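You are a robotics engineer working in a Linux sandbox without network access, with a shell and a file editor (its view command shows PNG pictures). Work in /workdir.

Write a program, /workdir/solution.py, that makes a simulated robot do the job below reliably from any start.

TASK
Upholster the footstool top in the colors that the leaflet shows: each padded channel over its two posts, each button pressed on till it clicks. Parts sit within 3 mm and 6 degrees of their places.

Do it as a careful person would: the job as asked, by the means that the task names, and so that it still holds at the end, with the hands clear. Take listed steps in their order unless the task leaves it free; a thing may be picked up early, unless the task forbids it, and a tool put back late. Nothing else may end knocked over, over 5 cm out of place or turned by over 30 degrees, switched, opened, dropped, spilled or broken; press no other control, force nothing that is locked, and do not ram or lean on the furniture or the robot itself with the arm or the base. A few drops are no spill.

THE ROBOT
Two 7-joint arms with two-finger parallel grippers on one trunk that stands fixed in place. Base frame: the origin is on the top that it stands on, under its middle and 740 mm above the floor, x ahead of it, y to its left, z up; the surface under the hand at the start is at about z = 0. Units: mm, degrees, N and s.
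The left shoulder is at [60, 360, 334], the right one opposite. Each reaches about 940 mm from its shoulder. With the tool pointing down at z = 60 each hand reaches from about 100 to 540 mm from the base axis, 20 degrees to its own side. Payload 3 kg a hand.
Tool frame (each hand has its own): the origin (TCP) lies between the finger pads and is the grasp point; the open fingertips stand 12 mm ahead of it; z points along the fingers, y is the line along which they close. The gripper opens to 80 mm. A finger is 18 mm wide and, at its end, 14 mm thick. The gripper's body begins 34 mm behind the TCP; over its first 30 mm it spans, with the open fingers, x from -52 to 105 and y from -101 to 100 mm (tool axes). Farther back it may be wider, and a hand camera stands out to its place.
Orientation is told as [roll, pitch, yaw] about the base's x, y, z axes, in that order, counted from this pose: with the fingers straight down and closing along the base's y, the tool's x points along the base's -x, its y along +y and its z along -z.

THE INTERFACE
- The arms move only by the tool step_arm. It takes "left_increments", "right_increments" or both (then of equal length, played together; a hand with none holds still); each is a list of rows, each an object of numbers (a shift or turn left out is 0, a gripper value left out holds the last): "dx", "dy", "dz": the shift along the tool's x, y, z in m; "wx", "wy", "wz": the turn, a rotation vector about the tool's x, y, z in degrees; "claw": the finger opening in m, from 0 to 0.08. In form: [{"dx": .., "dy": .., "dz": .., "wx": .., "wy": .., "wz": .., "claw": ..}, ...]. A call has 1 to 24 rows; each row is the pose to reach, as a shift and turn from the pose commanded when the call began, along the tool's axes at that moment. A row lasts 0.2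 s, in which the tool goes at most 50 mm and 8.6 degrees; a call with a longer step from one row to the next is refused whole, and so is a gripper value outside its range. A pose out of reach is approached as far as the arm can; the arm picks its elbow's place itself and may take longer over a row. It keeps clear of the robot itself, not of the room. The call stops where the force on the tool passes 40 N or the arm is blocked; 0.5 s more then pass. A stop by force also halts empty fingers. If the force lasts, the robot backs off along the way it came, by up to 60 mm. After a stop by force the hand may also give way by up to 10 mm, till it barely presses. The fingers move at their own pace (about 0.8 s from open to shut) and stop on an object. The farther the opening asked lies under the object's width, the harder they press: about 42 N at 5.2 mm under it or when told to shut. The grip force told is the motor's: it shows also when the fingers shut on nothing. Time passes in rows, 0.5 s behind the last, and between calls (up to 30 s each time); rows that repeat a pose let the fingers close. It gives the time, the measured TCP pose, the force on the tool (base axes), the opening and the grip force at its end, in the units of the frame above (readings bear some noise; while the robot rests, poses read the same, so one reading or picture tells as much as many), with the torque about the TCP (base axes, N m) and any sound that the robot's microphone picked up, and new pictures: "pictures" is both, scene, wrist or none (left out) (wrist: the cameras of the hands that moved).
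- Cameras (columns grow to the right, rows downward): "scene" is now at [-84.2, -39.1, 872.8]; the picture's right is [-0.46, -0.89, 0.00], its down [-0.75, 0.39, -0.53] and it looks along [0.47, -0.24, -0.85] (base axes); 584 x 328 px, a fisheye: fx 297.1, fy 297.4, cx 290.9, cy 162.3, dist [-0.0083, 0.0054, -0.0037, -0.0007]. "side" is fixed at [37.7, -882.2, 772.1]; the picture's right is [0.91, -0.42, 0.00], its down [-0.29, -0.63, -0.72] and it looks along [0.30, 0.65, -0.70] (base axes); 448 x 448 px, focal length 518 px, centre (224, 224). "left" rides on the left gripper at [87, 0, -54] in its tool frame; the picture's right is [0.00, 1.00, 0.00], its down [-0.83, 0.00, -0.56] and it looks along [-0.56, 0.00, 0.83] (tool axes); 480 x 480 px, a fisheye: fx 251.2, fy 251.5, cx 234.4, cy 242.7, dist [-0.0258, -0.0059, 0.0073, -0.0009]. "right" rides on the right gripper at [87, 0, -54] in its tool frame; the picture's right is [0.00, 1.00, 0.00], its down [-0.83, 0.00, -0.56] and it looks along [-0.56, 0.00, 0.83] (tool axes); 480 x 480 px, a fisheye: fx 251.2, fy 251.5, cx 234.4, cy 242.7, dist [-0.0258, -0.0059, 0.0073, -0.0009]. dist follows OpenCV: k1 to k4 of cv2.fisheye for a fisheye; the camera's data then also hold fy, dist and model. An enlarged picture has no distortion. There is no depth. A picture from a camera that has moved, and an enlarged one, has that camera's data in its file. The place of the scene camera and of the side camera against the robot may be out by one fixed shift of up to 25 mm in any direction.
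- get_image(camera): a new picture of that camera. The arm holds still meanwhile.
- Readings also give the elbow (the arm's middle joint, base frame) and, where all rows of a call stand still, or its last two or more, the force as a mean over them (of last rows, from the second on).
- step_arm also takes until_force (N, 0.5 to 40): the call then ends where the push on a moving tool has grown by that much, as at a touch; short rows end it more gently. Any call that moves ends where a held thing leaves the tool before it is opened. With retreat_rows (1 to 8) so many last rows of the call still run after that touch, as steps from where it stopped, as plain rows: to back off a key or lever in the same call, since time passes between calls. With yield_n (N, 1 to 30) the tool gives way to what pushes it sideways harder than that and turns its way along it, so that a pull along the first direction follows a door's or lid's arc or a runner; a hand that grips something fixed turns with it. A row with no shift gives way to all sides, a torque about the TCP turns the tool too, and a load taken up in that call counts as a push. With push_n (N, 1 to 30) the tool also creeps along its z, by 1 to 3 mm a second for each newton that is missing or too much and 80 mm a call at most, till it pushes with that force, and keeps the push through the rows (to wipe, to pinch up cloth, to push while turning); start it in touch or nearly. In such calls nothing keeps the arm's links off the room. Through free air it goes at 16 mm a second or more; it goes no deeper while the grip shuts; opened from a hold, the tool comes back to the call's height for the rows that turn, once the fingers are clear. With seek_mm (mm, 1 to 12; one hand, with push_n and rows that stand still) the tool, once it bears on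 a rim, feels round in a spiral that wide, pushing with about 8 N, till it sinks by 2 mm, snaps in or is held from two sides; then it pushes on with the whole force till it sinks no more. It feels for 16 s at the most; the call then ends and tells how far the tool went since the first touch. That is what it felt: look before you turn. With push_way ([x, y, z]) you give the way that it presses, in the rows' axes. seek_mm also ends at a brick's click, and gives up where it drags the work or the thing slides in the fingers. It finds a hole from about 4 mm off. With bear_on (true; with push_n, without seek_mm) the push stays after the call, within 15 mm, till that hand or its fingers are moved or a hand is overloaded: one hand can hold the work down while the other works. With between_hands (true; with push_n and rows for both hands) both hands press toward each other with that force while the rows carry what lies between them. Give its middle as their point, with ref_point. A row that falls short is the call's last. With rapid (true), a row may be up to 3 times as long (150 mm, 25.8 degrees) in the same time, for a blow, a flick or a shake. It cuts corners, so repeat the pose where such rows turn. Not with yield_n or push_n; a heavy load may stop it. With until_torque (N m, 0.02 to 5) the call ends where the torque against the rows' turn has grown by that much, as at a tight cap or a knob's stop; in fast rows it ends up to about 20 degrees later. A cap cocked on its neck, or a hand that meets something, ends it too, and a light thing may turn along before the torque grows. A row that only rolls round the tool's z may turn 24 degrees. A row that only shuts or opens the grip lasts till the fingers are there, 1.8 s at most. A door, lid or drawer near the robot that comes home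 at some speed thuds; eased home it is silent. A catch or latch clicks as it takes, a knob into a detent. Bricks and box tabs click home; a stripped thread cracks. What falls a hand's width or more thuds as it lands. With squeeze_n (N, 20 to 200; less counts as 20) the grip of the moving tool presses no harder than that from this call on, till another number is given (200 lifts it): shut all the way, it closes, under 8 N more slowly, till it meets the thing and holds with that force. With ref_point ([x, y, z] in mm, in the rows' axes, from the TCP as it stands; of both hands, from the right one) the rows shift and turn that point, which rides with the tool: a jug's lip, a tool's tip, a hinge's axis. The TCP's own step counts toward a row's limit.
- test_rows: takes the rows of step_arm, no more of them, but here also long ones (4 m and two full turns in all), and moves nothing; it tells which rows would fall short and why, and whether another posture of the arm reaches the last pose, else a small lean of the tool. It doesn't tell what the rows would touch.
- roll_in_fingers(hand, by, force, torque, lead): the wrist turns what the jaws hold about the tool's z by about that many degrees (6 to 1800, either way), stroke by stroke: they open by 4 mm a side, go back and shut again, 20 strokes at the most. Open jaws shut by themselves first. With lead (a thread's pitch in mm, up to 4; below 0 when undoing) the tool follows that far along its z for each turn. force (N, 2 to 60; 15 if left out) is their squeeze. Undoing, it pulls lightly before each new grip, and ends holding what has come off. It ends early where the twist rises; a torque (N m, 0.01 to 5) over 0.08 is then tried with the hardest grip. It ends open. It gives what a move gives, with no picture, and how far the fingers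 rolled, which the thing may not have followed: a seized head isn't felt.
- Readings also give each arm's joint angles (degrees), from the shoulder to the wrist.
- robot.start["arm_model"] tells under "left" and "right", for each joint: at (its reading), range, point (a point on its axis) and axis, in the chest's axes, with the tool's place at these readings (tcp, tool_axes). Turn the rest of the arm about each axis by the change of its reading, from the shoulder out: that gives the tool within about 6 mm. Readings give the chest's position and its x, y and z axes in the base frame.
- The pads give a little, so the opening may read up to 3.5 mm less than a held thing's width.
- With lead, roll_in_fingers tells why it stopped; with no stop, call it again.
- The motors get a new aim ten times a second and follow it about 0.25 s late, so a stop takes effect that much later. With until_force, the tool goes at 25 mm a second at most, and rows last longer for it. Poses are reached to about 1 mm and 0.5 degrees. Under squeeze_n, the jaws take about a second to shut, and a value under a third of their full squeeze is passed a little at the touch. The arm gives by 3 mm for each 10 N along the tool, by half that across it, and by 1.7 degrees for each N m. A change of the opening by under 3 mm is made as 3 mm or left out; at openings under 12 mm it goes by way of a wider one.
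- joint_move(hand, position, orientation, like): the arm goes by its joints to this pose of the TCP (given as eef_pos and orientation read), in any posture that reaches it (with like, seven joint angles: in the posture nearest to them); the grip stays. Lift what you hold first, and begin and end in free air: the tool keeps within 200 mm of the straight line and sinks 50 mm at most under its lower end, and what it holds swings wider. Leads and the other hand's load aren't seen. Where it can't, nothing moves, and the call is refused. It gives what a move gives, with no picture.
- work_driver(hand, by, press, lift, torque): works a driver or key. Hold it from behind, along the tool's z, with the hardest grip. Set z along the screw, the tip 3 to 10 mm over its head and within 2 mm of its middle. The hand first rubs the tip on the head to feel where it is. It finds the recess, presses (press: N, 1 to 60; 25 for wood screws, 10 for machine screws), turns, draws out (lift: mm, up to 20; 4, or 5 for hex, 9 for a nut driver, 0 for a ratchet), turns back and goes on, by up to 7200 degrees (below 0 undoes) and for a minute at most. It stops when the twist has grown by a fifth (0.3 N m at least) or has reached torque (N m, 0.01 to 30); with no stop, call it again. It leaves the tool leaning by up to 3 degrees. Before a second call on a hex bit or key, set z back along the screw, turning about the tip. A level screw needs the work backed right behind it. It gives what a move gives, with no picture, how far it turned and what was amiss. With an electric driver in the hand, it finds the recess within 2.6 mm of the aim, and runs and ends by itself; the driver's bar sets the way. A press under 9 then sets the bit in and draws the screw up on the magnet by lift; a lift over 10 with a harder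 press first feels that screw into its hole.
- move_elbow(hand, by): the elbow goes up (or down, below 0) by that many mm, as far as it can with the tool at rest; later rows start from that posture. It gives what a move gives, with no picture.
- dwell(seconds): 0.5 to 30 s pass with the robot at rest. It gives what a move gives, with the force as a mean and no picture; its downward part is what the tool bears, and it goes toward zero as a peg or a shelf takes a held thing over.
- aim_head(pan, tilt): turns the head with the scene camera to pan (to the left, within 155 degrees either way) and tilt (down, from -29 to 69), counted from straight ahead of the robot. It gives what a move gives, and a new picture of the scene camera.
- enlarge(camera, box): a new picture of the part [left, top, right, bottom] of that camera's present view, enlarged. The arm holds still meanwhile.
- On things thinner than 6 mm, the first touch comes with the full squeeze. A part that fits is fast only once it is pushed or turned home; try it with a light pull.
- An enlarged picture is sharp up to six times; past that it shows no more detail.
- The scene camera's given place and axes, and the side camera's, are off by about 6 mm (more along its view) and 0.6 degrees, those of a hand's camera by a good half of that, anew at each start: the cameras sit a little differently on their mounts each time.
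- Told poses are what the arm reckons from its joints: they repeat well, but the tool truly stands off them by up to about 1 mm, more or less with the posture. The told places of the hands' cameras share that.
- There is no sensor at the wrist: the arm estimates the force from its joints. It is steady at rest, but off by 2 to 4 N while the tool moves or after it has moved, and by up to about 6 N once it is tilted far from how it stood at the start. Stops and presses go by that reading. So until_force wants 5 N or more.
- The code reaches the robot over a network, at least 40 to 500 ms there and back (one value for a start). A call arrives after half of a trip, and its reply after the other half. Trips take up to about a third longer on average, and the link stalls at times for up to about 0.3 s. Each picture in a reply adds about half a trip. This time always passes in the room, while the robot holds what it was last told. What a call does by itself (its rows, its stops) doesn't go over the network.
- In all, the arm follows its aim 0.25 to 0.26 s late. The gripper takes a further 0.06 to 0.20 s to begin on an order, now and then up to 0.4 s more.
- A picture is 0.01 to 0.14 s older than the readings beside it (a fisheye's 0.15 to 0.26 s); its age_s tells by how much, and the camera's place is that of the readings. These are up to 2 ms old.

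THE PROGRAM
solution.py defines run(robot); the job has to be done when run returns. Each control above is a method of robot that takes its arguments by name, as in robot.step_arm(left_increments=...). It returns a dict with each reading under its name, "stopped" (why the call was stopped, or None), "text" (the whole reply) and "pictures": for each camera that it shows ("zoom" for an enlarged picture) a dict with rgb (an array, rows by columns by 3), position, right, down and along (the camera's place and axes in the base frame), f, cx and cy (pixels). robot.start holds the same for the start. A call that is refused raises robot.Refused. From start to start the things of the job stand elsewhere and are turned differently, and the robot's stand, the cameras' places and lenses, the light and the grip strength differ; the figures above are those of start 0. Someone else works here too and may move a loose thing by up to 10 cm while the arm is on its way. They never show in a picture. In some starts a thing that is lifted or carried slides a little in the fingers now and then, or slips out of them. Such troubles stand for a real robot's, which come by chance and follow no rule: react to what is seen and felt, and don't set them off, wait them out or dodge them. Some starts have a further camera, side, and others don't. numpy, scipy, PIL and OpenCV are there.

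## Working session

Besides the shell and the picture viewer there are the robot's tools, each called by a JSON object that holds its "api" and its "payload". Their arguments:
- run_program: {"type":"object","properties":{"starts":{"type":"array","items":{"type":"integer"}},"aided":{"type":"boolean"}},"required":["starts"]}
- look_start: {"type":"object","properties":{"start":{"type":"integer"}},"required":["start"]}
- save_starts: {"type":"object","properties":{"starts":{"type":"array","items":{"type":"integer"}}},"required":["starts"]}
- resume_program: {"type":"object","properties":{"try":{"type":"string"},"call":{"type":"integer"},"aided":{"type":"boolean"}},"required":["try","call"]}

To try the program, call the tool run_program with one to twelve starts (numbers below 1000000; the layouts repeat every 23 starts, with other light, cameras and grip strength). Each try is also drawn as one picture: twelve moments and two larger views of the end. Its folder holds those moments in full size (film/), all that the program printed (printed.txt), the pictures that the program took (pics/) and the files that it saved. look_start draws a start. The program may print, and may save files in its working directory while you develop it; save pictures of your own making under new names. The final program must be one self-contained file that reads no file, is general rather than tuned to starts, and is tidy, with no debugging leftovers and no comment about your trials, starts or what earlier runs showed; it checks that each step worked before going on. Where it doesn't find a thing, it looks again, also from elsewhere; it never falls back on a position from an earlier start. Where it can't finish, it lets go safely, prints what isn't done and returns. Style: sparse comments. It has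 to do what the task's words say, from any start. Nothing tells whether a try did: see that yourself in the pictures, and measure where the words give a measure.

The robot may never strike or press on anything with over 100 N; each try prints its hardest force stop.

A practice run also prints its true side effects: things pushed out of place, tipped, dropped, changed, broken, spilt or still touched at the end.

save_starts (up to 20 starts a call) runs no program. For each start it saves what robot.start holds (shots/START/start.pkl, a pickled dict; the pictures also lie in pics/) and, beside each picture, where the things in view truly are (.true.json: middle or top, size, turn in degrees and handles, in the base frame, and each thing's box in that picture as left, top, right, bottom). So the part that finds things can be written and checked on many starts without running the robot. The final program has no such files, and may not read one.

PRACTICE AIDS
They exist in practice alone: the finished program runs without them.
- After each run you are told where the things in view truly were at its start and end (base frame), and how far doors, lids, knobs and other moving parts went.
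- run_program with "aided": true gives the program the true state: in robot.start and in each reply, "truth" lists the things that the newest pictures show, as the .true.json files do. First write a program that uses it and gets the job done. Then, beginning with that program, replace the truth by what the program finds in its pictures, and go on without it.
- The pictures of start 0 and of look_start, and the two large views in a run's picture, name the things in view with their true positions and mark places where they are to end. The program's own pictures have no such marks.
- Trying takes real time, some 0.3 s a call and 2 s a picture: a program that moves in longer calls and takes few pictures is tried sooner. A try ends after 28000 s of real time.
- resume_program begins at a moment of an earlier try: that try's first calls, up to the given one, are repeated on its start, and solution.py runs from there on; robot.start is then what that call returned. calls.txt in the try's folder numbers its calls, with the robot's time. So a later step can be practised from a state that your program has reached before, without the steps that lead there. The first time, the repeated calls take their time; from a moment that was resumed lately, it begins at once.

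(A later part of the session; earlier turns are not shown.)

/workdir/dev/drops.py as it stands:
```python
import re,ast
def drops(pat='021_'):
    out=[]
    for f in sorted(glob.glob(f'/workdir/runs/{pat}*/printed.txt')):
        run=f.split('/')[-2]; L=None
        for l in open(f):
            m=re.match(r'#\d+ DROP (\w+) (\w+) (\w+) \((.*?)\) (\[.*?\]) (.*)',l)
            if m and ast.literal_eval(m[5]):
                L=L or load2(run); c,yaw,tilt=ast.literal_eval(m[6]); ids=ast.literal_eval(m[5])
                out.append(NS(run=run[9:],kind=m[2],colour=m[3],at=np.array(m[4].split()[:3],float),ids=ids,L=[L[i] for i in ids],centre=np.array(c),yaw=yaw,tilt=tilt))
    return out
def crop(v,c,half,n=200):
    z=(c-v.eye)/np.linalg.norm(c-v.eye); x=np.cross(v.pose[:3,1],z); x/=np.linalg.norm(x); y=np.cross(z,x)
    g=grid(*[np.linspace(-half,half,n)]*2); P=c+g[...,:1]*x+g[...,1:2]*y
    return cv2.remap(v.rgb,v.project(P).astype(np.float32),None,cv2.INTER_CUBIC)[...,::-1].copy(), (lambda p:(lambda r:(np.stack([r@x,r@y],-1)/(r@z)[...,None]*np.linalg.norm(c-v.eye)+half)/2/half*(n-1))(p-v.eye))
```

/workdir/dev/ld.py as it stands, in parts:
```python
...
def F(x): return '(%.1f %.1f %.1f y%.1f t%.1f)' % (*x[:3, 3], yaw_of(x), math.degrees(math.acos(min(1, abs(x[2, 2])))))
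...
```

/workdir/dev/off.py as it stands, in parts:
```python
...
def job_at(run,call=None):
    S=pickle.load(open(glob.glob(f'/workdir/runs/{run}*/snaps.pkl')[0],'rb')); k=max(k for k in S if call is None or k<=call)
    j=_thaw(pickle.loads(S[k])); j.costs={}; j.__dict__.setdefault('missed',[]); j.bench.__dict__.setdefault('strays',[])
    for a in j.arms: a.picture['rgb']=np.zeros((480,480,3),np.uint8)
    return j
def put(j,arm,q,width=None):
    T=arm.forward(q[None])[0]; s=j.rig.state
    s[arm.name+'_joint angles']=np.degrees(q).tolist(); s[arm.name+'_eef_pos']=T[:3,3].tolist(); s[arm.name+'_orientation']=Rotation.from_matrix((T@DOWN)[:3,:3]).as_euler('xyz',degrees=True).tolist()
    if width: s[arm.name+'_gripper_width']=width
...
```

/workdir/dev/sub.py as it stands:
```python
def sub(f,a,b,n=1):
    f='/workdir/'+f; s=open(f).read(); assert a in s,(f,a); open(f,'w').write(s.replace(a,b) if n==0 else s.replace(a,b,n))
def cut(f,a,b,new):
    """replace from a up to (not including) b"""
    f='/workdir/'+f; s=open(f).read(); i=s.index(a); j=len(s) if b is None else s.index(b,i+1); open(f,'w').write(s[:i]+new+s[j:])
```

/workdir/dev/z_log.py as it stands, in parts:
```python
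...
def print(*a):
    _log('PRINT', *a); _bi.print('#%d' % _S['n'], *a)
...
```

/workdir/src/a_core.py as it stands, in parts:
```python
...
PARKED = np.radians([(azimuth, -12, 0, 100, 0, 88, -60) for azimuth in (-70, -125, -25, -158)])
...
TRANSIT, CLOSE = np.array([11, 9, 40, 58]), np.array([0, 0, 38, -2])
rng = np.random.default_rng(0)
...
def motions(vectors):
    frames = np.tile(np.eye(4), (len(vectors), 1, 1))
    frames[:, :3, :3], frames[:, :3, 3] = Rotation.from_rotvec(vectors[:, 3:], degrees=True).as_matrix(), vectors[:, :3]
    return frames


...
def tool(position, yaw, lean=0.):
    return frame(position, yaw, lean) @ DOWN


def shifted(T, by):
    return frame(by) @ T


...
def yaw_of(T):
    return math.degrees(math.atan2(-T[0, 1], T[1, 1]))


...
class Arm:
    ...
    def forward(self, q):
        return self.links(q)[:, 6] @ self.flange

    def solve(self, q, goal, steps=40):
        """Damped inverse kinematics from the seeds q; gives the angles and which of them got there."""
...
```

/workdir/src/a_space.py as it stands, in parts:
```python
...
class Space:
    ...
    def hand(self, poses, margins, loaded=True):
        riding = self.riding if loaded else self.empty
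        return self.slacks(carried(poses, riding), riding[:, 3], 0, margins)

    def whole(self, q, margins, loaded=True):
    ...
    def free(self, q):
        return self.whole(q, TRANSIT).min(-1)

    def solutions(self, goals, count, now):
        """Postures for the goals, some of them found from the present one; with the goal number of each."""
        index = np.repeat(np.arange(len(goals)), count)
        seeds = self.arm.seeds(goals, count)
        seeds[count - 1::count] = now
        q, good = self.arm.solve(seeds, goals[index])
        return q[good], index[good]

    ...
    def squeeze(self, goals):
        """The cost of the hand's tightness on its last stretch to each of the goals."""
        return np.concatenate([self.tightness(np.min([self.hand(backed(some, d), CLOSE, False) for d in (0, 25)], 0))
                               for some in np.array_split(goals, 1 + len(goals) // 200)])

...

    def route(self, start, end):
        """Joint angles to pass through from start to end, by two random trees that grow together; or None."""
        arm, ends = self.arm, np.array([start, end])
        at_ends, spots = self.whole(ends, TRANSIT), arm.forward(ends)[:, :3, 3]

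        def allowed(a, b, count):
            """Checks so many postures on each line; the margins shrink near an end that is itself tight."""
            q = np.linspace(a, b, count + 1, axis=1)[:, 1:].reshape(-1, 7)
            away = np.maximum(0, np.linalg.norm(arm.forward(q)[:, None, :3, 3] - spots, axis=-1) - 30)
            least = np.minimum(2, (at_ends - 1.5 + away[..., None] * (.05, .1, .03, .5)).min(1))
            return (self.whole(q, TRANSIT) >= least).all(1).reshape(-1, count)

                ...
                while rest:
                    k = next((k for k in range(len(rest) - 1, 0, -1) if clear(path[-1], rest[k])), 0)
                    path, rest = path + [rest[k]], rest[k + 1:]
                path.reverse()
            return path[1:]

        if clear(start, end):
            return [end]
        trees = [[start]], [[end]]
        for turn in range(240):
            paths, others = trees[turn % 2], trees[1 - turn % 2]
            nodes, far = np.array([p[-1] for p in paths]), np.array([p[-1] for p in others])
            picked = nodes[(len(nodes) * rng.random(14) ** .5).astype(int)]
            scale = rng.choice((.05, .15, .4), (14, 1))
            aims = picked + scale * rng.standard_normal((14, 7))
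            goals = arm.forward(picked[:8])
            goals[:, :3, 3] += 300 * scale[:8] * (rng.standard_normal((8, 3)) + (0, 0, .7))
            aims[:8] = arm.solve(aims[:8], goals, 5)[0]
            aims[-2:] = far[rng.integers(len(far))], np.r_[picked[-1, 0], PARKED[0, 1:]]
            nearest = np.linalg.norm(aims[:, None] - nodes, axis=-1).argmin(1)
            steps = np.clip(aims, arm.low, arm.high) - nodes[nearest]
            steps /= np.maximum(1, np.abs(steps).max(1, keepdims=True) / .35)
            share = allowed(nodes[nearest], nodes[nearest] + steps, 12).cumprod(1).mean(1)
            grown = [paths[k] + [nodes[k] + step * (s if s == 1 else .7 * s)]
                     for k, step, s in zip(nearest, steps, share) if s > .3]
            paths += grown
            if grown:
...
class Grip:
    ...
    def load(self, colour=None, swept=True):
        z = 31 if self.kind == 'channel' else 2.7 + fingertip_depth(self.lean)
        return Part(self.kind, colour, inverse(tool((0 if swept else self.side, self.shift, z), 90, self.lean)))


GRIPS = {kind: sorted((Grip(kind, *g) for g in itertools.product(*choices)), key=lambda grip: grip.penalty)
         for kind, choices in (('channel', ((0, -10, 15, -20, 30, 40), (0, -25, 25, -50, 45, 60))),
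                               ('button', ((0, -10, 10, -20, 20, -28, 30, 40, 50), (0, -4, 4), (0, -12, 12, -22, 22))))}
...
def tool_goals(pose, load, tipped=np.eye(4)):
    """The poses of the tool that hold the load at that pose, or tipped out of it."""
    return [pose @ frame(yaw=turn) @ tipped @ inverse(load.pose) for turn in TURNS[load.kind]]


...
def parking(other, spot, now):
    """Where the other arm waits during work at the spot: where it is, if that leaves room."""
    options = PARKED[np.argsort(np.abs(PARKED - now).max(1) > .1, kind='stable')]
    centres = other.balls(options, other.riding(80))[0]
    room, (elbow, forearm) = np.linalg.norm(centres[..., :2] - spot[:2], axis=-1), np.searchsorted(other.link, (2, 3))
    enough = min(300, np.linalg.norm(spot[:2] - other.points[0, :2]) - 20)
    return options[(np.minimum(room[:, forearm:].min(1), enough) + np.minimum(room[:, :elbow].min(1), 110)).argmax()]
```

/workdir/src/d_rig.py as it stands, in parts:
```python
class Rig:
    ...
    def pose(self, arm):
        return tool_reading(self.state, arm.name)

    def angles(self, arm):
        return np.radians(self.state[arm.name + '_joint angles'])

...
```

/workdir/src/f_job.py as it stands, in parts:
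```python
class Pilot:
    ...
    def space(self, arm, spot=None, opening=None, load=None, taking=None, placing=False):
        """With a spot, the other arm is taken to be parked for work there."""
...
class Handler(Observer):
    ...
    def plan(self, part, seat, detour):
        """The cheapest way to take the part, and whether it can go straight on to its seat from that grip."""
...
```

```bash
cd /workdir; cat dev/tr.sh dev/off.py; dev/tr.sh 027_start121 296 345; grep -n "" runs/027_start121/calls.txt | sed -n 312,330p | cut -c1-260
```

```text
#!/bin/sh
# tr.sh RUN FROM TO [pattern]
awk -v a=$2 -v b=$3 '$1>=a && $1<=b' /workdir/runs/$1*/trace.txt | grep -E "${4:-.}" | cut -c1-${W:-190}
exec(open('/workdir/dev/ld.py').read()); exec(open('/workdir/dev/drops.py').read())
exec('def _plain'+open('/workdir/dev/z_log.py').read().split('def _plain')[1].split('Job.recover = _rc')[0])
def job_at(run,call=None):
    S=pickle.load(open(glob.glob(f'/workdir/runs/{run}*/snaps.pkl')[0],'rb')); k=max(k for k in S if call is None or k<=call)
    j=_thaw(pickle.loads(S[k])); j.costs={}; j.__dict__.setdefault('missed',[]); j.bench.__dict__.setdefault('strays',[])
    for a in j.arms: a.picture['rgb']=np.zeros((480,480,3),np.uint8)
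    return j
def put(j,arm,q,width=None):
    T=arm.forward(q[None])[0]; s=j.rig.state
    s[arm.name+'_joint angles']=np.degrees(q).tolist(); s[arm.name+'_eef_pos']=T[:3,3].tolist(); s[arm.name+'_orientation']=Rotation.from_matrix((T@DOWN)[:3,:3]).as_euler('xyz',degrees=True).tolist()
    if width: s[arm.name+'_gripper_width']=width
def tilts(T):
    return 'lean%d roll%d'%(np.degrees(np.arctan2(T[2,0],-T[2,2])),np.degrees(np.arcsin(T[2,1])))
def try_rescue(j,part):
    j.bench.strays=[part]; t=time.time(); plan=j.plan_rescue(part); t=time.time()-t
    if not plan: return 'NO PLAN %.1fs'%t
    arm,way,opening=plan; c=centred(part.kind,part.pose)
    s='%s open%d way%.1f %s tcp-mid %s %.1fs'%(arm.name,opening,way.cost,tilts(way.goal),(way.goal[:3,3]-c[:3,3]).round().tolist(),t)
    j.bench.strays=[]; arm.held=Part(part.kind,'x',inverse(way.goal)@part.pose); put(j,arm,way.q,np.ptp(apply(arm.held.pose,HULL[part.kind])[:,1]))
    t=time.time(); L=j.landing(arm,()); t=time.time()-t; held,arm.held=arm.held,None
    if not L: return s+' NO LANDING %.1fs'%t
    P=L[0].goal@held.pose
    return s+' | land way%.1f %s left%d drop%.0f at %s %.1fs'%(L[0].cost,tilts(L[0].goal),np.degrees(np.arccos(min(1,P[2,2]))),apply(P,HULL[part.kind])[:,2].min(),L[1][:2,3].round().tolist(),t)
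 302  574.9   view 68 (130.9 137.9 87.2 y-47.9 t39.8)
 305  583.2   release -> orange button(120.6 149.5 -0.2 y-138.0 t0.2)1.00
 306  585.4  pick left orange button(226.2 338.9 0.0 y115.6 t0.0)0.87 grip0/0/-12 way9.4(224.1 327.1 14.7 y169.6 t0.0)[0.0, 0.0, 15.0][21.0, 7.0, -28.0, 170.0, -140.0, -5.0, -58.0]
 307  591.4   enter left way9.4(224.1 327.1 14.7 y169.6 t0.0)[0.0, 0.0, 15.0][21.0, 7.0, -28.0, 170.0, -140.0, -5.0, -58.0]
 316  608.2    view 69 (224.0 327.2 54.9 y169.7 t0.1)
 316  608.2   sight -> orange button(225.8 339.7 0.0 y115.6 t0.0)2.50
 318  611.1    view 70 (223.6 327.6 39.6 y169.7 t0.1)
 318  611.1   sight -> orange button(225.8 339.7 0.0 y115.6 t0.0)2.50
 319  614.0      ! step_arm stopped in row 7 (left hand): the arm was blocked; the commanded pose  None [223.1, 327.7, 21.2] [1.0, 4.0, 2.0]
 319  614.0 PRINT the hand does not get down to the orange button
 320  615.7 fit_button 2
 320  615.7  pick right orange button(225.8 339.7 0.0 y115.6 t0.0)2.50 grip10/-4/0 way9.1(223.4 342.9 16.1 y-52.4 t10.0)[0.0, 0.0, 75.0][29.0, 66.0, 62.0, 87.0, -58.0, 57.0, -205.0]
 321  623.1   enter right way9.1(223.4 342.9 16.1 y-52.4 t10.0)[0.0, 0.0, 75.0][29.0, 66.0, 62.0, 87.0, -58.0, 57.0, -205.0]
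 322  626.2       POSTURE [14.0, -0.0, -27.0, 170.0, -144.0, -8.0, -56.0] [3.0, -0.0, -15.0, 170.0, -144.0, -8.0, -56.0]
 323  627.9       POSTURE [11.0, -4.0, -21.0, 169.0, -158.0, -12.0, -40.0] [-7.0, -4.0, -7.0, 170.0, -151.0, -12.0, -50.0]
 328  639.7 PRINT the right arm finds no clear route
 328  639.7 fit_button 2
 328  639.7  nudge orange button(225.8 339.7 0.0 y115.6 t0.0)2.50
 328  639.7   plan_nudge -> None
 328  639.7   scout
 334  681.7    view 71 (-155.5 -101.0 290.8 y86.0 t1.5)
 334  681.7 PRINT no hand gets at the orange button
 334  681.7 fit_button 2
 334  681.7  nudge orange button(225.8 339.7 0.0 y115.6 t0.0)2.50
 334  681.7   plan_nudge -> None
 334  681.7   scout
 340  705.0    view 72 (69.1 -12.5 272.8 y50.6 t1.3)
 340  705.0 PRINT no hand gets at the orange button
 340  705.0 fit_button 2
 340  705.0  pick right orange button(119.8 150.5 0.0 y141.0 t0.0)0.71 grip0/0/0 way0.3(119.8 150.5 14.7 y45.0 t0.0)[0.0, 0.0, 50.0][83.0, 19.0, -0.0, 134.0, -0.0, 26.0, 38.0]
 340  705.0   enter right way0.3(119.8 150.5 14.7 y45.0 t0.0)[0.0, 0.0, 50.0][83.0, 19.0, -0.0, 134.0, -0.0, 26.0, 38.0]
 345  716.4    view 73 (119.7 150.3 90.0 y45.1 t0.2)
 345  716.4   sight -> orange button(120.2 149.7 0.0 y141.0 t0.0)2.50
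312:312 605.4 s joint_move
313:313 606.9 s joint_move
314:314 608.2 s dwell
315:315 608.6 s test_rows
316:316 609.0 s get_image
317:317 611.1 s step_arm
318:318 611.5 s get_image
319:319 614.0 s step_arm
320:320 615.7 s step_arm
321:321 623.1 s step_arm
322:322 626.2 s joint_move
323:323 627.9 s joint_move
324:324 630.1 s joint_move
325:325 632.7 s joint_move
326:326 634.8 s joint_move
327:327 636.8 s joint_move
328:328 639.7 s joint_move
329:329 672.2 s joint_move
330:330 674.5 s joint_move
```

View /workdir/runs/027_start121/film.png

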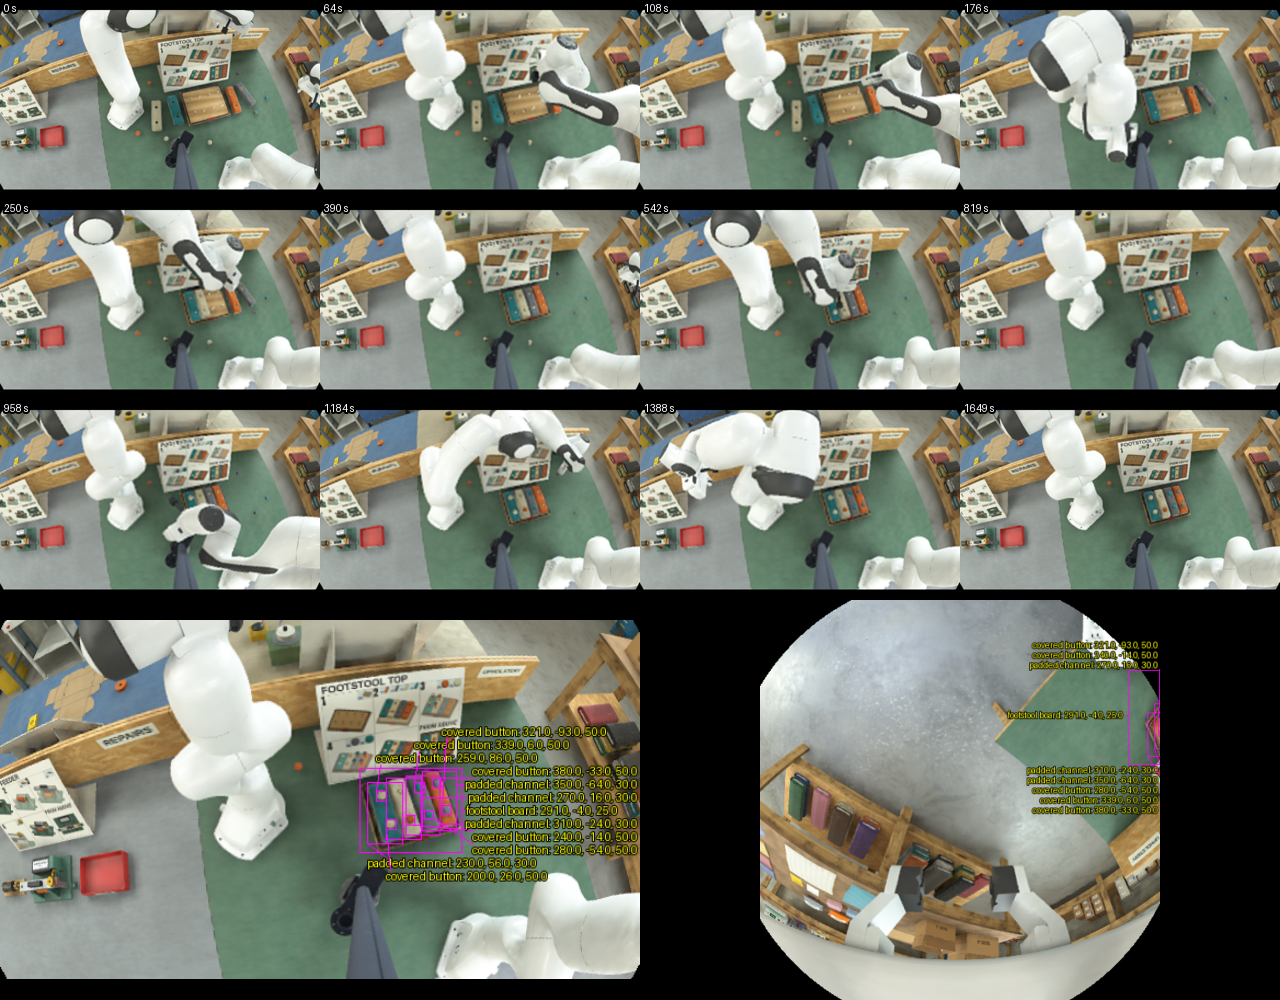

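```bash
cd /workdir; grep -n "orange button(22[0-9]\.[0-9] 3[34]" runs/0[12]*/trace.txt | grep -E "pick|nudge" | cut -c1-230 | head; export OMP_NUM_THREADS=1 OPENBLAS_NUM_THREADS=1; cat > dev/y10.py <<'E'
exec(open('/workdir/dev/off.py').read())
S=pickle.load(open('/workdir/runs/027_start121/snaps.pkl','rb')); print(sorted(S))
j=job_at('027_start121',328); b=j.bench
L,R=j.arms
print(np.degrees(j.rig.angles(L)).round(),np.degrees(j.rig.angles(R)).round(), np.degrees(L.low).round(),np.degrees(L.high).round())
part=[p for p in b.parts if p.colour=='orange' and p.pose[1,3]>300][0]
q=np.radians([29.0, 66.0, 62.0, 87.0, -58.0, 57.0, -205.0])
sp=j.space(R); print(sp.whole(q[None],TRANSIT), sp.whole(j.rig.angles(R)[None],TRANSIT))
for k in range(5):
    t=time.time(); r=sp.route(j.rig.angles(R),q); print(r and len(r),time.time()-t)
ql=np.radians([21.0, 7.0, -28.0, 170.0, -140.0, -5.0, -58.0])
G=tool((223.6,327.6,14.7),169.6)
for z in (54,40,21,14.7):
    qq,ok=L.solve(ql[None],shifted(G,(0,0,z-14.7))[None]); print(z,ok,np.degrees(qq).round(),j.space(L,part.pose[:3,3],58,taking=part).whole(qq,CLOSE,False).round(1))
seat=b.seat('button',3)
j.barred=[]
for k in range(6):
    t=time.time(); p=j.plan(part,seat,4)
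    if not p: print('none'); break
    print(p[0].name,p[1],round(p[2].cost,1),F(p[2].goal),np.degrees(p[2].q).round(),(p[2].gate-p[2].near)[:3,3].round(),j.space(p[0],p[2].spot,p[1].opening,taking=part).hand(p[2].goal[None],CLOSE)[0].round(1),'%.1f'%(time.time()-t)); j.barred.append((p[0],p[2].goal))
E
python3 dev/y10.py
```

```text
runs/021_start109/trace.txt:205: 355  663.7 pick right orange button(220.7 334.5 0.0 y-1.8 t0.0)0.52 grip-20/0/0 way1.2(220.7 334.5 17.1 y124.2 t20.0)[0.0, 0.0, 50.0][38.0, 51.0, 40.0, 99.0, -27.0, 29.0, -39.0]
runs/027_start121/trace.txt:210: 306  585.4  pick left orange button(226.2 338.9 0.0 y115.6 t0.0)0.87 grip0/0/-12 way9.4(224.1 327.1 14.7 y169.6 t0.0)[0.0, 0.0, 15.0][21.0, 7.0, -28.0, 170.0, -140.0, -5.0, -58.0]
runs/027_start121/trace.txt:219: 320  615.7  pick right orange button(225.8 339.7 0.0 y115.6 t0.0)2.50 grip10/-4/0 way9.1(223.4 342.9 16.1 y-52.4 t10.0)[0.0, 0.0, 75.0][29.0, 66.0, 62.0, 87.0, -58.0, 57.0, -205.0]
runs/027_start121/trace.txt:225: 328  639.7  nudge orange button(225.8 339.7 0.0 y115.6 t0.0)2.50
runs/027_start121/trace.txt:231: 334  681.7  nudge orange button(225.8 339.7 0.0 y115.6 t0.0)2.50
runs/027_start121/trace.txt:259: 365  748.2  nudge orange button(225.8 339.7 0.0 y115.6 t0.0)2.50
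runs/027_start121/trace.txt:265: 368  768.2  nudge orange button(225.8 339.7 0.0 y115.6 t0.0)2.50
runs/027_start121/trace.txt:272: 375  828.7  nudge orange button(225.8 339.7 0.0 y115.6 t0.0)2.50
runs/027_start121/trace.txt:278: 383  863.7  nudge orange button(225.8 339.7 0.0 y115.6 t0.0)2.50
runs/027_start121/trace.txt:285: 390  908.6  nudge orange button(225.8 339.7 0.0 y115.6 t0.0)2.50
[52, 75, 124, 147, 173, 188, 215, 240, 249, 281, 319, 328, 334, 340, 365, 368, 375, 383, 390, 393, 396, 422, 467, 525, 552, 577, 585, 589, 595, 604, 609, 612, 619, 625, 631, 639, 643]
[-121.  -12.   -4.  100.   -1.   88.  -60.] [-69. -12.  -1. 100.  -0.  88. -60.] [-160.  -95. -160.   10. -160.  -29. -205.] [160.  95. 160. 170. 160. 175. 115.]
[[-10.88688374  34.68559647   5.49971008  45.2055206 ]] [[252.28897095 563.60717773 133.40600586 431.11239638]]
None 9.230428695678711
None 7.631877183914185
None 6.5357279777526855
None 9.54072904586792
None 8.33217740058899
54 [ True] [[  19.    7.  -26.  170. -139.   -5.  -58.]] [[ 2.5 26.2 10.9 44. ]]
40 [ True] [[  -5.   10.   -3.  169. -140.   -1.  -58.]] [[-2.2 24.5 10.9 30. ]]
21 [ True] [[ -16.   16.    8.  167. -144.    4.  -54.]] [[-7.  24.1 10.9 11. ]]
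14.7 [ True] [[ -17.   18.    9.  166. -145.    5.  -53.]] [[-8.4 24.1 10.9  4.7]]
left Grip(kind='button', lean=0, shift=0, side=-12) 9.8 (223.7 327.9 14.7 y169.6 t0.0) [  20.    7.  -28.  170. -140.   -5.  -57.] [ 0.  0. 15.] [ 9.4 24.3 10.9  4.7] 5.3
right Grip(kind='button', lean=10, shift=-4, side=0) 8.9 (223.4 342.9 16.1 y-52.4 t10.0) [  27.   72.   69.   87.  -66.   62. -203.] [ 0.  0. 75.] [ 3.3 60.   0.3  5.6] 4.7
none
```

```bash
cd /workdir; grep -n -A16 "^def leaflet_blocks" src/c_find.py; export OMP_NUM_THREADS=1 OPENBLAS_NUM_THREADS=1; cat > dev/y11.py <<'E'
exec(open('/workdir/dev/off.py').read())
j=job_at('027_start121',328); b=j.bench
L,R=j.arms; print(F(b.leaflet),F(b.wall))
part=[p for p in b.parts if p.colour=='orange' and p.pose[1,3]>300][0]
for arm in (L,R):
  for g in GRIPS['button']:
    if g.shift or abs(g.side)>12: continue
    load=g.load(swept=False); goals=np.array(tool_goals(part.pose,load)); sp=j.space(arm,part.pose[:3,3],g.opening,load,taking=part)
    sq=sp.squeeze(goals); ok=np.isfinite(sq)
    if not ok.any(): continue
    q,idx=sp.solutions(goals[ok],20,j.rig.angles(arm))
    w=sp.whole(q,CLOSE,False) if len(q) else np.zeros((0,4))
    best=w.min(1).argmax() if len(q) else None
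    print(arm.name,g.lean,g.side,'yaws',[int(yaw_of(T)) for T in goals[ok]],'ik',len(q),'' if best is None else (w[best].round(),np.degrees(q[best]).round().tolist(),int(yaw_of(goals[ok][idx[best]]))))
E
python3 dev/y11.py
```

```text
55:def leaflet_blocks(leaflet):
56-    face = face_of(leaflet)
57-    return [block(face, (0, LEAFLET_SLOPE / 2, -2), (LEAFLET_WIDTH + 6, LEAFLET_SLOPE + 8, 10)),
58-            block(leaflet, (0, 97, 0), (LEAFLET_WIDTH + 2, 194, 5)), block(leaflet, (0, 130, 50), (256, 134, 100)),
59-            block(face, (0, 150, -35), (256, 240, 70))]
60-
61-
62-def wall_blocks(wall):
63-    """The partition at the back of the bench, and the taller things behind it."""
64-    return [block(wall, (0, 297, 100), (4000, 600, 270)), block(wall, (0, 350, 200), (4000, 600, 420))]
65-
66-
67-def board_blocks(board):
68-    """Its floor, its rim and its posts."""
69-    shapes = [((0, 0, 0), (259, 203, 29))] + [((x, y, 25), (10, 10, 52), 5) for x, y, _ in POSTS]
70-    for side in (-1, 1):
71-        shapes += [((122 * side, 0, 0), (15, 203, 46)), ((0, 94 * side, 0), (259, 15, 46))]
(372.8 86.3 0.0 y-44.3 t0.0) (517.5 234.6 0.0 y-45.2 t0.0)
left 0 0 yaws [151, 157, 163, 169, 175] ik 62 (array([-4., 45.,  6.,  5.]), [-45.0, 19.0, 25.0, 170.0, -132.0, 10.0, -91.0], 157)
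left 0 -12 yaws [-46, -40, 157, 163, 169, 175] ik 88 (array([ 3., 35.,  6.,  5.]), [-39.0, 18.0, 23.0, 170.0, -134.0, 10.0, -85.0], 157)
left 0 12 yaws [139, 145, 151, 157, 163, 169, 175] ik 106 (array([-10.,  56.,   8.,   5.]), [-53.0, 19.0, 28.0, 170.0, -128.0, 11.0, -118.0], 139)
left 20 0 yaws [43] ik 1 (array([-88.,  40.,   4.,   6.]), [-22.0, 30.0, 5.0, 153.0, -158.0, -17.0, -176.0], 43)
left -10 12 yaws [163] ik 10 (array([-12.,  39.,  22.,   6.]), [-18.0, 24.0, 42.0, 170.0, 97.0, -15.0, 90.0], 163)
left 10 12 yaws [151] ik 13 (array([-16.,  53., -20.,   6.]), [-62.0, 21.0, 37.0, 169.0, -160.0, 13.0, -75.0], 151)
left 20 -12 yaws [43] ik 0 
left 20 12 yaws [43, 49] ik 4 (array([-70.,  18.,   9.,   6.]), [-5.0, 29.0, -14.0, 157.0, -131.0, -20.0, -205.0], 43)
right 0 0 yaws [151, 157, 163, 169, 175] ik 93 (array([ 17.,  45., -12.,   5.]), [36.0, 79.0, 62.0, 76.0, -72.0, 66.0, -52.0], 157)
right 0 -12 yaws [-46, -40, 157, 163, 169, 175] ik 102 (array([ 3., 19., -7.,  5.]), [30.0, 87.0, 72.0, 80.0, -84.0, 73.0, -67.0], 175)
right 0 12 yaws [139, 145, 151, 157, 163, 169, 175] ik 124 (array([  8.,  56., -10.,   5.]), [34.0, 91.0, 76.0, 72.0, -86.0, 76.0, -34.0], 139)
right -10 12 yaws [163] ik 20 (array([-6., 39.,  3.,  6.]), [48.0, 66.0, 37.0, 76.0, -32.0, 50.0, -76.0], 163)
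right 20 -12 yaws [43] ik 18 (array([ -8.,  40., -25.,   6.]), [56.0, 80.0, 43.0, 46.0, -33.0, 82.0, 41.0], 43)
right 20 12 yaws [49] ik 15 (array([-15.,  18., -19.,   6.]), [60.0, 72.0, 27.0, 52.0, -19.0, 78.0, 31.0], 49)
```

```bash
cd /workdir; export OMP_NUM_THREADS=1 OPENBLAS_NUM_THREADS=1; cat > dev/y12.py <<'E'
exec(open('/workdir/dev/off.py').read())
j=job_at('027_start121',328); b=j.bench
L,R=j.arms
part=[p for p in b.parts if p.colour=='orange' and p.pose[1,3]>300][0]
seat=b.seat('button',3)
for P in [(-158,-12,0,100,0,88,-60),(-158,10,0,80,0,88,-60),(-160,20,0,60,0,88,-60),(150,10,0,80,0,88,-60),(-125,10,0,80,0,88,-60)]:
  parking=lambda *a: np.radians(P); put(j,L,np.radians(P)); print(P, L.forward(np.radians([P]))[0,:3,3].round(), j.space(L).free(np.radians([P])))
  j.barred=[]; j.costs={}
  for k in range(3):
    t=time.time(); p=j.plan(part,seat,4)
    if not p: print('  none'); break
    r=j.space(p[0]).route(j.rig.angles(p[0]),p[2].q) if p[0] is R else 'x'
    print('  ',p[0].name,p[1].lean,p[1].shift,p[1].side,round(p[2].cost,1),F(p[2].goal),np.degrees(p[2].q).round(),(p[2].gate-p[2].near)[:3,3].round(),j.space(p[0],p[2].spot,p[1].opening,taking=part).whole(p[2].q[None],TRANSIT)[0].round(1),'route',r and len(r),'%.1f'%(time.time()-t)); j.barred.append((p[0],p[2].goal))
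E
python3 dev/y12.py; cat dev/y9.py
```

```text
(-158, -12, 0, 100, 0, 88, -60) [-402.  546.  556.] [133.098526]
   right 0 0 0 2.9 (225.8 339.7 14.7 y163.6 t0.0) [ 34.  82.  76.  72. -78.  79. -60.] [18. 18. 55.] [-0.6 31.5  1.8 24.7] route None 7.5
   right 0 0 -12 6.8 (224.9 327.8 14.7 y175.6 t0.0) [ 39.  62.  50.  84. -52.  59. -73.] [ 0.  0. 30.] [-5.2 14.6  0.1 -0.3] route None 11.7
   right 0 4 -12 6.1 (237.8 343.9 14.7 y-52.4 t0.0) [  36.   69.   60.   78.  -61.   67. -205.] [ 0.  0. 50.] [-0.1 49.7  1.2 19.7] route 6 8.8
(-158, 10, 0, 80, 0, 88, -60) [-510.  590.  510.] [133.098526]
   right 0 0 0 2.9 (225.8 339.7 14.7 y163.6 t0.0) [ 34.  81.  75.  72. -77.  78. -60.] [18. 18. 55.] [-0.6 31.5  1.6 24.7] route None 5.9
   right 0 4 -12 5.1 (220.9 328.1 14.7 y175.6 t0.0) [ 38.  65.  53.  84. -56.  61. -72.] [ 0.  0. 30.] [-4.7 18.4  0.4 -0.3] route None 15.7
   right 0 4 -12 6.1 (237.8 343.9 14.7 y-52.4 t0.0) [  36.   69.   60.   78.  -61.   67. -205.] [ 0.  0. 50.] [-0.1 49.7  1.2 19.7] route 7 8.5
(-160, 20, 0, 60, 0, 88, -60) [-577.  592.  567.] [133.09823608]
   right 0 -4 0 3.4 (229.7 338.6 14.7 y163.6 t0.0) [ 37.  74.  65.  72. -66.  72. -62.] [18. 18. 55.] [-2.5 28.   0.4 24.7] route None 5.5
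   right 0 0 -12 5.5 (224.9 327.8 14.7 y175.6 t0.0) [ 38.  67.  57.  77. -58.  66. -74.] [18. 18. 55.] [ 2.5 11.  -0.8 24.7] route 4 10.9
   right 0 4 -12 6.3 (237.8 343.9 14.7 y-52.4 t0.0) [  36.   69.   60.   78.  -61.   67. -205.] [ 0.  0. 50.] [-0.1 49.7 -1.  19.7] route 4 7.2
(150, 10, 0, 80, 0, 88, -60) [-473.   52.  510.] [62.66914368]
   left 0 0 -12 9.8 (223.7 327.9 14.7 y169.6 t0.0) [  20.    7.  -28.  170. -140.   -5.  -58.] [ 0.  0. 15.] [ -9.   17.4   8.9 -15.3] route 1 5.2
  none
(-125, 10, 0, 80, 0, 88, -60) [-293.  864.  510.] [133.09910583]
   left 0 0 -12 9.8 (223.7 327.9 14.7 y169.6 t0.0) [  20.    7.  -28.  170. -140.   -5.  -57.] [ 0.  0. 15.] [ -9.1  17.4   8.9 -15.3] route 1 4.4
   right 10 -4 0 9.2 (223.4 342.9 16.1 y-52.4 t10.0) [  29.   66.   62.   87.  -58.   57. -205.] [ 0.  0. 75.] [-1.2 41.1  1.8 45.3] route None 8.4
  none
exec(open('/workdir/dev/off.py').read())
j=job_at('022_start115',1404); b=j.bench; j.barred=[]
for a in j.arms: put(j,a,PARKED[0],80)
for i in range(int(sys.argv[1]),23,2):
    b.leaflet,b.board,b.wall,parts=truth_of(i); j.costs={}; out=[]
    for kind in ('channel','button'):
        b.channels=['x']*4 if kind=='button' else ['x','x',None,None]; b.buttons=['x']*7+[None] if kind=='button' else [None]*8
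        b.parts=[p for p in parts if kind=='channel' or p.kind=='button']
        for p in [p for p in b.parts if p.kind==kind]:
            best=None
            for grip,arm in itertools.product(GRIPS[kind],j.arms):
                if best and grip.penalty+.3>best[0]: break
                load=grip.load(swept=False); w=j.way(arm,tool_goals(p.pose,load),load,grip.opening,(best[0] if best else 50)-grip.penalty,taking=p)
                if w: best=(w.cost+grip.penalty,arm.name,grip)
            if not best or best[0]>3.5: out.append('%s(%d,%d) %s'%(kind,*p.pose[:2,3],best and '%.1f %s %d/%d/%d'%(best[0],best[1],best[2].lean,best[2].shift,best[2].side)))
    print(i,out,flush=True)
```

```bash
cd /workdir; export OMP_NUM_THREADS=1 OPENBLAS_NUM_THREADS=1; python3 - <<'E'
exec(open('dev/sub.py').read())
sub('src/a_space.py',"room[:, :elbow].min(1), 110)","room[:, :elbow].min(1), 160)")
sub('src/a_space.py',"""        trees = [[start]], [[end]]
        for turn in range(240):
            paths, others = trees[turn % 2], trees[1 - turn % 2]
""","""        def loosened(q):
            \"\"\"Ever longer paths that lead from the posture up and into more room.\"\"\"
            paths = [[q]]
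            while len(paths) < 40 and self.free(q[None])[0] < 30:
                goals = arm.forward(np.tile(q, (60, 1)))
                goals[:, :3, 3] += 12 * (rng.standard_normal((60, 3)) + (0, 0, .5))
                tries = arm.solve(q + .05 * rng.standard_normal((60, 7)), goals, 2)[0]
                room = -np.log(np.exp(-self.whole(tries, TRANSIT) / 6).sum(1)) * 6 + .1 * goals[:, 2, 3]
                best = tries[np.argsort(-room)[:6]]
                good = best[allowed(np.tile(q, (6, 1)), best, 5).all(1)]
                q = good[0] if len(good) else q
                paths.append(paths[-1] + [q])
            return paths

        trees = loosened(start), loosened(end)
        for turn in range(240):
            paths, others = trees[turn % 2], trees[1 - turn % 2]
""")
E
cat > dev/y13.py <<'E'
exec(open('/workdir/dev/off.py').read())
j=job_at('027_start121',328); b=j.bench
L,R=j.arms; put(j,L,PARKED[3])
part=[p for p in b.parts if p.colour=='orange' and p.pose[1,3]>300][0]
print(np.degrees(parking(L,part.pose[:3,3],PARKED[1])))
for q,T in (([34,82,76,72,-78,79,-60],tool((243.8,357.7,94.7),163.6)),([39,62,50,84,-52,59,-73],tool((224.9,327.8,69.7),175.6)),([36,69,60,78,-61,67,-205],tool((237.8,343.9,89.7),-52.4)),([29,66,62,87,-58,57,-205],tool((223.4,342.9,116),-52.4,10)))[int(sys.argv[1])::2]:
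    q=R.solve(np.radians([q]),T[None])[0][0]; sp=j.space(R); out=[]
    for k in range(8):
        t=time.time(); r=sp.route(j.rig.angles(R),q); out.append('%s/%.0fs'%(r and len(r),time.time()-t))
    print(sp.whole(q[None],TRANSIT).round(1),out,flush=True)
E
python3 dev/y13.py 0 & python3 dev/y13.py 1; wait
```

```text
[-158.  -12.    0.  100.    0.   88.  -60.]
[[-1.  31.5  1.8 24.7]] ['5/6s', 'None/9s', 'None/7s', 'None/12s', 'None/16s', 'None/14s', 'None/12s', 'None/15s']
[-158.  -12.    0.  100.    0.   88.  -60.]
[[-5.2 19.1  0.1 -0.3]] ['None/7s', 'None/8s', 'None/8s', 'None/15s', 'None/17s', 'None/13s', 'None/17s', 'None/9s']
[[-0.1 47.8  1.2 19.7]] ['5/1s', '5/1s', '5/1s', '6/2s', '6/1s', '6/1s', '5/3s', '6/1s']
[[ 2.6 45.3 -0.8 45.6]] ['None/6s', '3/1s', 'None/6s', 'None/8s', 'None/8s', '5/4s', '4/7s', 'None/8s']
```

```bash
cd /workdir; export OMP_NUM_THREADS=1 OPENBLAS_NUM_THREADS=1; cat > dev/y14.py <<'E'
exec(open('/workdir/dev/off.py').read())
j=job_at('027_start121',328); b=j.bench
L,R=j.arms; put(j,L,PARKED[3]); arm=R; sp=self=j.space(R)
for q,T in (([34,82,76,72,-78,79,-60],tool((243.8,357.7,94.7),163.6)),([29,66,62,87,-58,57,-205],tool((223.4,342.9,116),-52.4,10))):
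  q=R.solve(np.radians([q]),T[None])[0][0]
  for k in range(45):
    goals = arm.forward(np.tile(q, (100, 1)))
    goals[:, :3, 3] += 8 * (rng.standard_normal((100, 3)) + (0, 0, .5))
    tries = arm.solve(q + .04 * rng.standard_normal((100, 7)), goals, 2)[0]
    room = -np.log(np.exp(-self.whole(tries, TRANSIT) / 6).sum(1)) * 6 + .1 * goals[:, 2, 3]
    q=tries[room.argmax()]
    if k%3==0: print(k,F(arm.forward(q[None])[0]),sp.whole(q[None],TRANSIT).round(1),np.degrees(q).round())
E
python3 dev/y14.py
```

```text
0 (245.1 353.0 88.0 y163.6 t0.0) [[ 0.7 27.3  7.7 18. ]] [ 33.  84.  77.  73. -80.  80. -59.]
3 (249.0 350.5 89.4 y163.6 t0.0) [[-0.6 22.8 12.1 19.4]] [ 32.  86.  80.  73. -83.  81. -59.]
6 (249.6 351.6 90.3 y163.6 t0.0) [[-0.7 23.1 11.1 20.3]] [ 32.  84.  78.  73. -80.  80. -60.]
9 (249.9 352.3 94.6 y163.6 t0.0) [[-1.4 23.4  9.1 24.5]] [ 33.  80.  74.  73. -76.  78. -60.]
12 (250.0 351.4 89.1 y163.6 t0.0) [[-0.8 22.7 10.7 19.1]] [ 33.  80.  73.  73. -75.  77. -60.]
15 (246.9 353.3 91.3 y163.6 t0.1) [[-0.1 26.3  7.3 21.3]] [ 33.  81.  74.  73. -77.  78. -60.]
18 (249.8 351.4 86.9 y163.6 t0.1) [[-0.7 22.8 10.7 16.9]] [ 33.  80.  73.  73. -76.  77. -60.]
21 (247.1 350.8 80.6 y163.6 t0.1) [[ 1.6 24.4  8.3 10.6]] [ 33.  81.  73.  74. -76.  76. -60.]
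24 (247.8 350.8 83.5 y163.6 t0.1) [[ 1.1 23.9  9.9 13.5]] [ 33.  83.  75.  74. -79.  78. -59.]
27 (248.6 351.1 90.3 y163.6 t0.1) [[-0.4 23.5 11.1 20.3]] [ 32.  85.  79.  73. -82.  81. -59.]
30 (245.5 354.2 86.4 y163.6 t0.1) [[ 0.4 27.8  7.4 16.3]] [ 33.  86.  80.  73. -84.  82. -59.]
33 (247.3 353.4 88.8 y163.6 t0.1) [[-0.3 26.1  8.9 18.7]] [ 33.  84.  78.  73. -81.  80. -59.]
36 (246.6 351.9 89.2 y163.6 t0.1) [[-0.3 25.5  8.8 19.2]] [ 33.  82.  75.  73. -78.  78. -59.]
39 (245.4 350.9 83.5 y163.6 t0.1) [[ 1.2 25.7  8.6 13.5]] [ 32.  84.  77.  74. -81.  79. -59.]
42 (249.3 351.6 91.1 y163.6 t0.2) [[-0.4 23.4 11.5 21. ]] [ 32.  88.  83.  73. -86.  84. -59.]
0 (223.7 340.7 126.4 y-52.4 t10.0) [[ 4.2 42.  -0.4 56. ]] [  30.   65.   63.   87.  -57.   58. -205.]
3 (239.3 349.7 172.9 y-52.7 t10.0) [[  1.8  35.8   8.1 102.4]] [  27.   69.   72.   83.  -62.   67. -205.]
6 (242.0 349.7 175.4 y-52.7 t10.0) [[  0.   33.9   9.7 105. ]] [  27.   70.   73.   82.  -63.   68. -205.]
9 (235.2 349.5 171.1 y-52.7 t10.0) [[  4.2  38.5   4.5 100.6]] [  27.   70.   73.   83.  -64.   68. -204.]
12 (237.6 349.9 175.1 y-52.8 t10.0) [[  2.6  36.9   6.5 104.6]] [  27.   68.   71.   83.  -61.   66. -205.]
15 (237.8 351.3 177.8 y-52.9 t10.0) [[  1.9  37.8   4.9 107.4]] [  27.   69.   72.   82.  -61.   67. -205.]
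18 (236.9 350.6 176.8 y-52.9 t10.0) [[  3.   37.9   4.9 106.3]] [  28.   68.   71.   83.  -61.   67. -205.]
21 (231.9 350.6 175.7 y-52.9 t10.0) [[  6.6  41.4   1.4 105.2]] [  27.   71.   75.   83.  -65.   69. -203.]
24 (237.7 350.4 180.1 y-52.9 t10.0) [[  2.6  37.2   3.6 109.6]] [  27.   68.   72.   83.  -61.   67. -205.]
27 (237.5 348.8 175.9 y-52.9 t10.0) [[  1.7  36.2   6.2 105.4]] [  27.   67.   71.   83.  -60.   66. -205.]
30 (235.3 348.4 174.7 y-52.9 t10.0) [[  2.8  37.4   5.2 104.2]] [  27.   69.   73.   84.  -63.   67. -204.]
33 (239.2 350.2 177.7 y-52.9 t10.0) [[  1.6  36.    6.3 107.2]] [  27.   68.   72.   83.  -61.   67. -205.]
36 (236.5 351.0 179.7 y-53.1 t10.0) [[  3.1  38.3   3.  109.2]] [  28.   67.   71.   83.  -60.   66. -205.]
39 (235.5 350.6 175.4 y-53.2 t10.0) [[  4.1  38.7   4.  104.9]] [  28.   67.   70.   83.  -59.   65. -205.]
42 (234.5 351.7 179.4 y-53.2 t10.0) [[  4.1  40.1   1.5 108.9]] [  28.   68.   72.   83.  -61.   67. -204.]
```

```bash
cd /workdir; export OMP_NUM_THREADS=1 OPENBLAS_NUM_THREADS=1; python3 - <<'E'
exec(open('dev/sub.py').read())
cut('src/a_space.py',"        def loosened(q):","        for turn in range(240):","""        def around(q, scale):
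            \"\"\"Random postures with the tool shifted, rather upward, and turned a little.\"\"\"
            noise = scale * rng.standard_normal((len(q), 13))
            goals = arm.forward(q) @ motions(noise[:, :6] * (300, 300, 300, 60, 60, 60))
            goals[:, 2:3, 3] += 200 * scale
            return arm.solve(q + noise[:, 6:], goals, 4)[0]

        def loosened(q):
            \"\"\"Ever longer paths that lead from the posture up and into more room.\"\"\"
            paths = [[q]]
            while len(paths) < LOOSE and self.free(q[None])[0] < 20:
                tries = around(np.tile(q, (80, 1)), rng.choice((.015, .04), (80, 1)))
                room = .1 * arm.forward(tries)[:, 2, 3] - 6 * np.log(np.exp(-self.whole(tries, TRANSIT) / 6).sum(1))
                best = tries[np.argsort(-room)[:6]]
                q = next(iter(best[allowed(np.tile(q, (6, 1)), best, 5).all(1)]), q)
                paths.append(paths[-1] + [q])
            return paths

        trees = loosened(start), loosened(end)
""")
sub('src/a_space.py',"""            goals = arm.forward(picked[:8])
            goals[:, :3, 3] += 300 * scale[:8] * (rng.standard_normal((8, 3)) + (0, 0, .7))
            aims[:8] = arm.solve(aims[:8], goals, 5)[0]
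""","""            aims[:8] = around(picked[:8], scale[:8])
""")
sub('src/a_space.py',"def route(self, start, end):","def route(self, start, end, ease=0):")
sub('src/a_space.py',"least = np.minimum(2, (at_ends","least = np.minimum((2 - ease, 2 - ease, 2 - ease / 4, 2), (at_ends")
s=open('dev/y13.py').read().replace("sp.route(j.rig.angles(R),q)","sp.route(j.rig.angles(R),q,int(sys.argv[2]))").replace("[int(sys.argv[1])::2]","").replace("range(8)","range(5)").replace("L,R=","LOOSE=int(sys.argv[1]); L,R=")
open('dev/y13.py','w').write(s)
E
(for a in "1 0" "1 6"; do echo "== $a"; python3 dev/y13.py $a; done) > v/a.txt & (for a in "40 0" "40 6"; do echo "== $a"; python3 dev/y13.py $a; done) > v/b.txt; wait; cat v/a.txt v/b.txt | grep -v "^\[-158"
```

```text
== 1 0
[[-1.  31.5  1.8 24.7]] ['5/7s', 'None/7s', '4/7s', 'None/9s', 'None/8s']
[[-5.2 19.1  0.1 -0.3]] ['4/12s', '4/3s', '5/5s', 'None/8s', '5/10s']
[[-0.1 47.8  1.2 19.7]] ['None/18s', 'None/20s', 'None/18s', 'None/16s', 'None/12s']
[[ 2.6 45.3 -0.8 45.6]] ['None/12s', 'None/10s', 'None/9s', 'None/7s', 'None/13s']
== 1 6
[[-1.  31.5  1.8 24.7]] ['4/4s', '4/3s', '3/2s', '3/9s', '5/5s']
[[-5.2 19.1  0.1 -0.3]] ['5/4s', '5/6s', '3/2s', '5/2s', 'None/6s']
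[[-0.1 47.8  1.2 19.7]] ['5/4s', '7/3s', '5/4s', '4/4s', '5/3s']
[[ 2.6 45.3 -0.8 45.6]] ['6/2s', '3/3s', '5/2s', '5/3s', '3/2s']
== 40 0
[[-1.  31.5  1.8 24.7]] ['4/4s', '4/1s', '3/1s', '4/2s', '3/1s']
[[-5.2 19.1  0.1 -0.3]] ['5/1s', '4/1s', '4/1s', '4/2s', '5/3s']
[[-0.1 47.8  1.2 19.7]] ['5/2s', '5/2s', '8/2s', 'None/9s', '7/4s']
[[ 2.6 45.3 -0.8 45.6]] ['8/1s', '6/2s', '7/8s', 'None/11s', 'None/7s']
== 40 6
[[-1.  31.5  1.8 24.7]] ['3/2s', '3/2s', '4/4s', '3/3s', '3/4s']
[[-5.2 19.1  0.1 -0.3]] ['5/1s', '5/4s', '4/3s', '4/2s', '4/3s']
[[-0.1 47.8  1.2 19.7]] ['4/1s', '6/1s', '5/4s', '5/2s', '7/1s']
[[ 2.6 45.3 -0.8 45.6]] ['6/1s', '6/1s', '4/2s', '5/2s', '5/1s']
```

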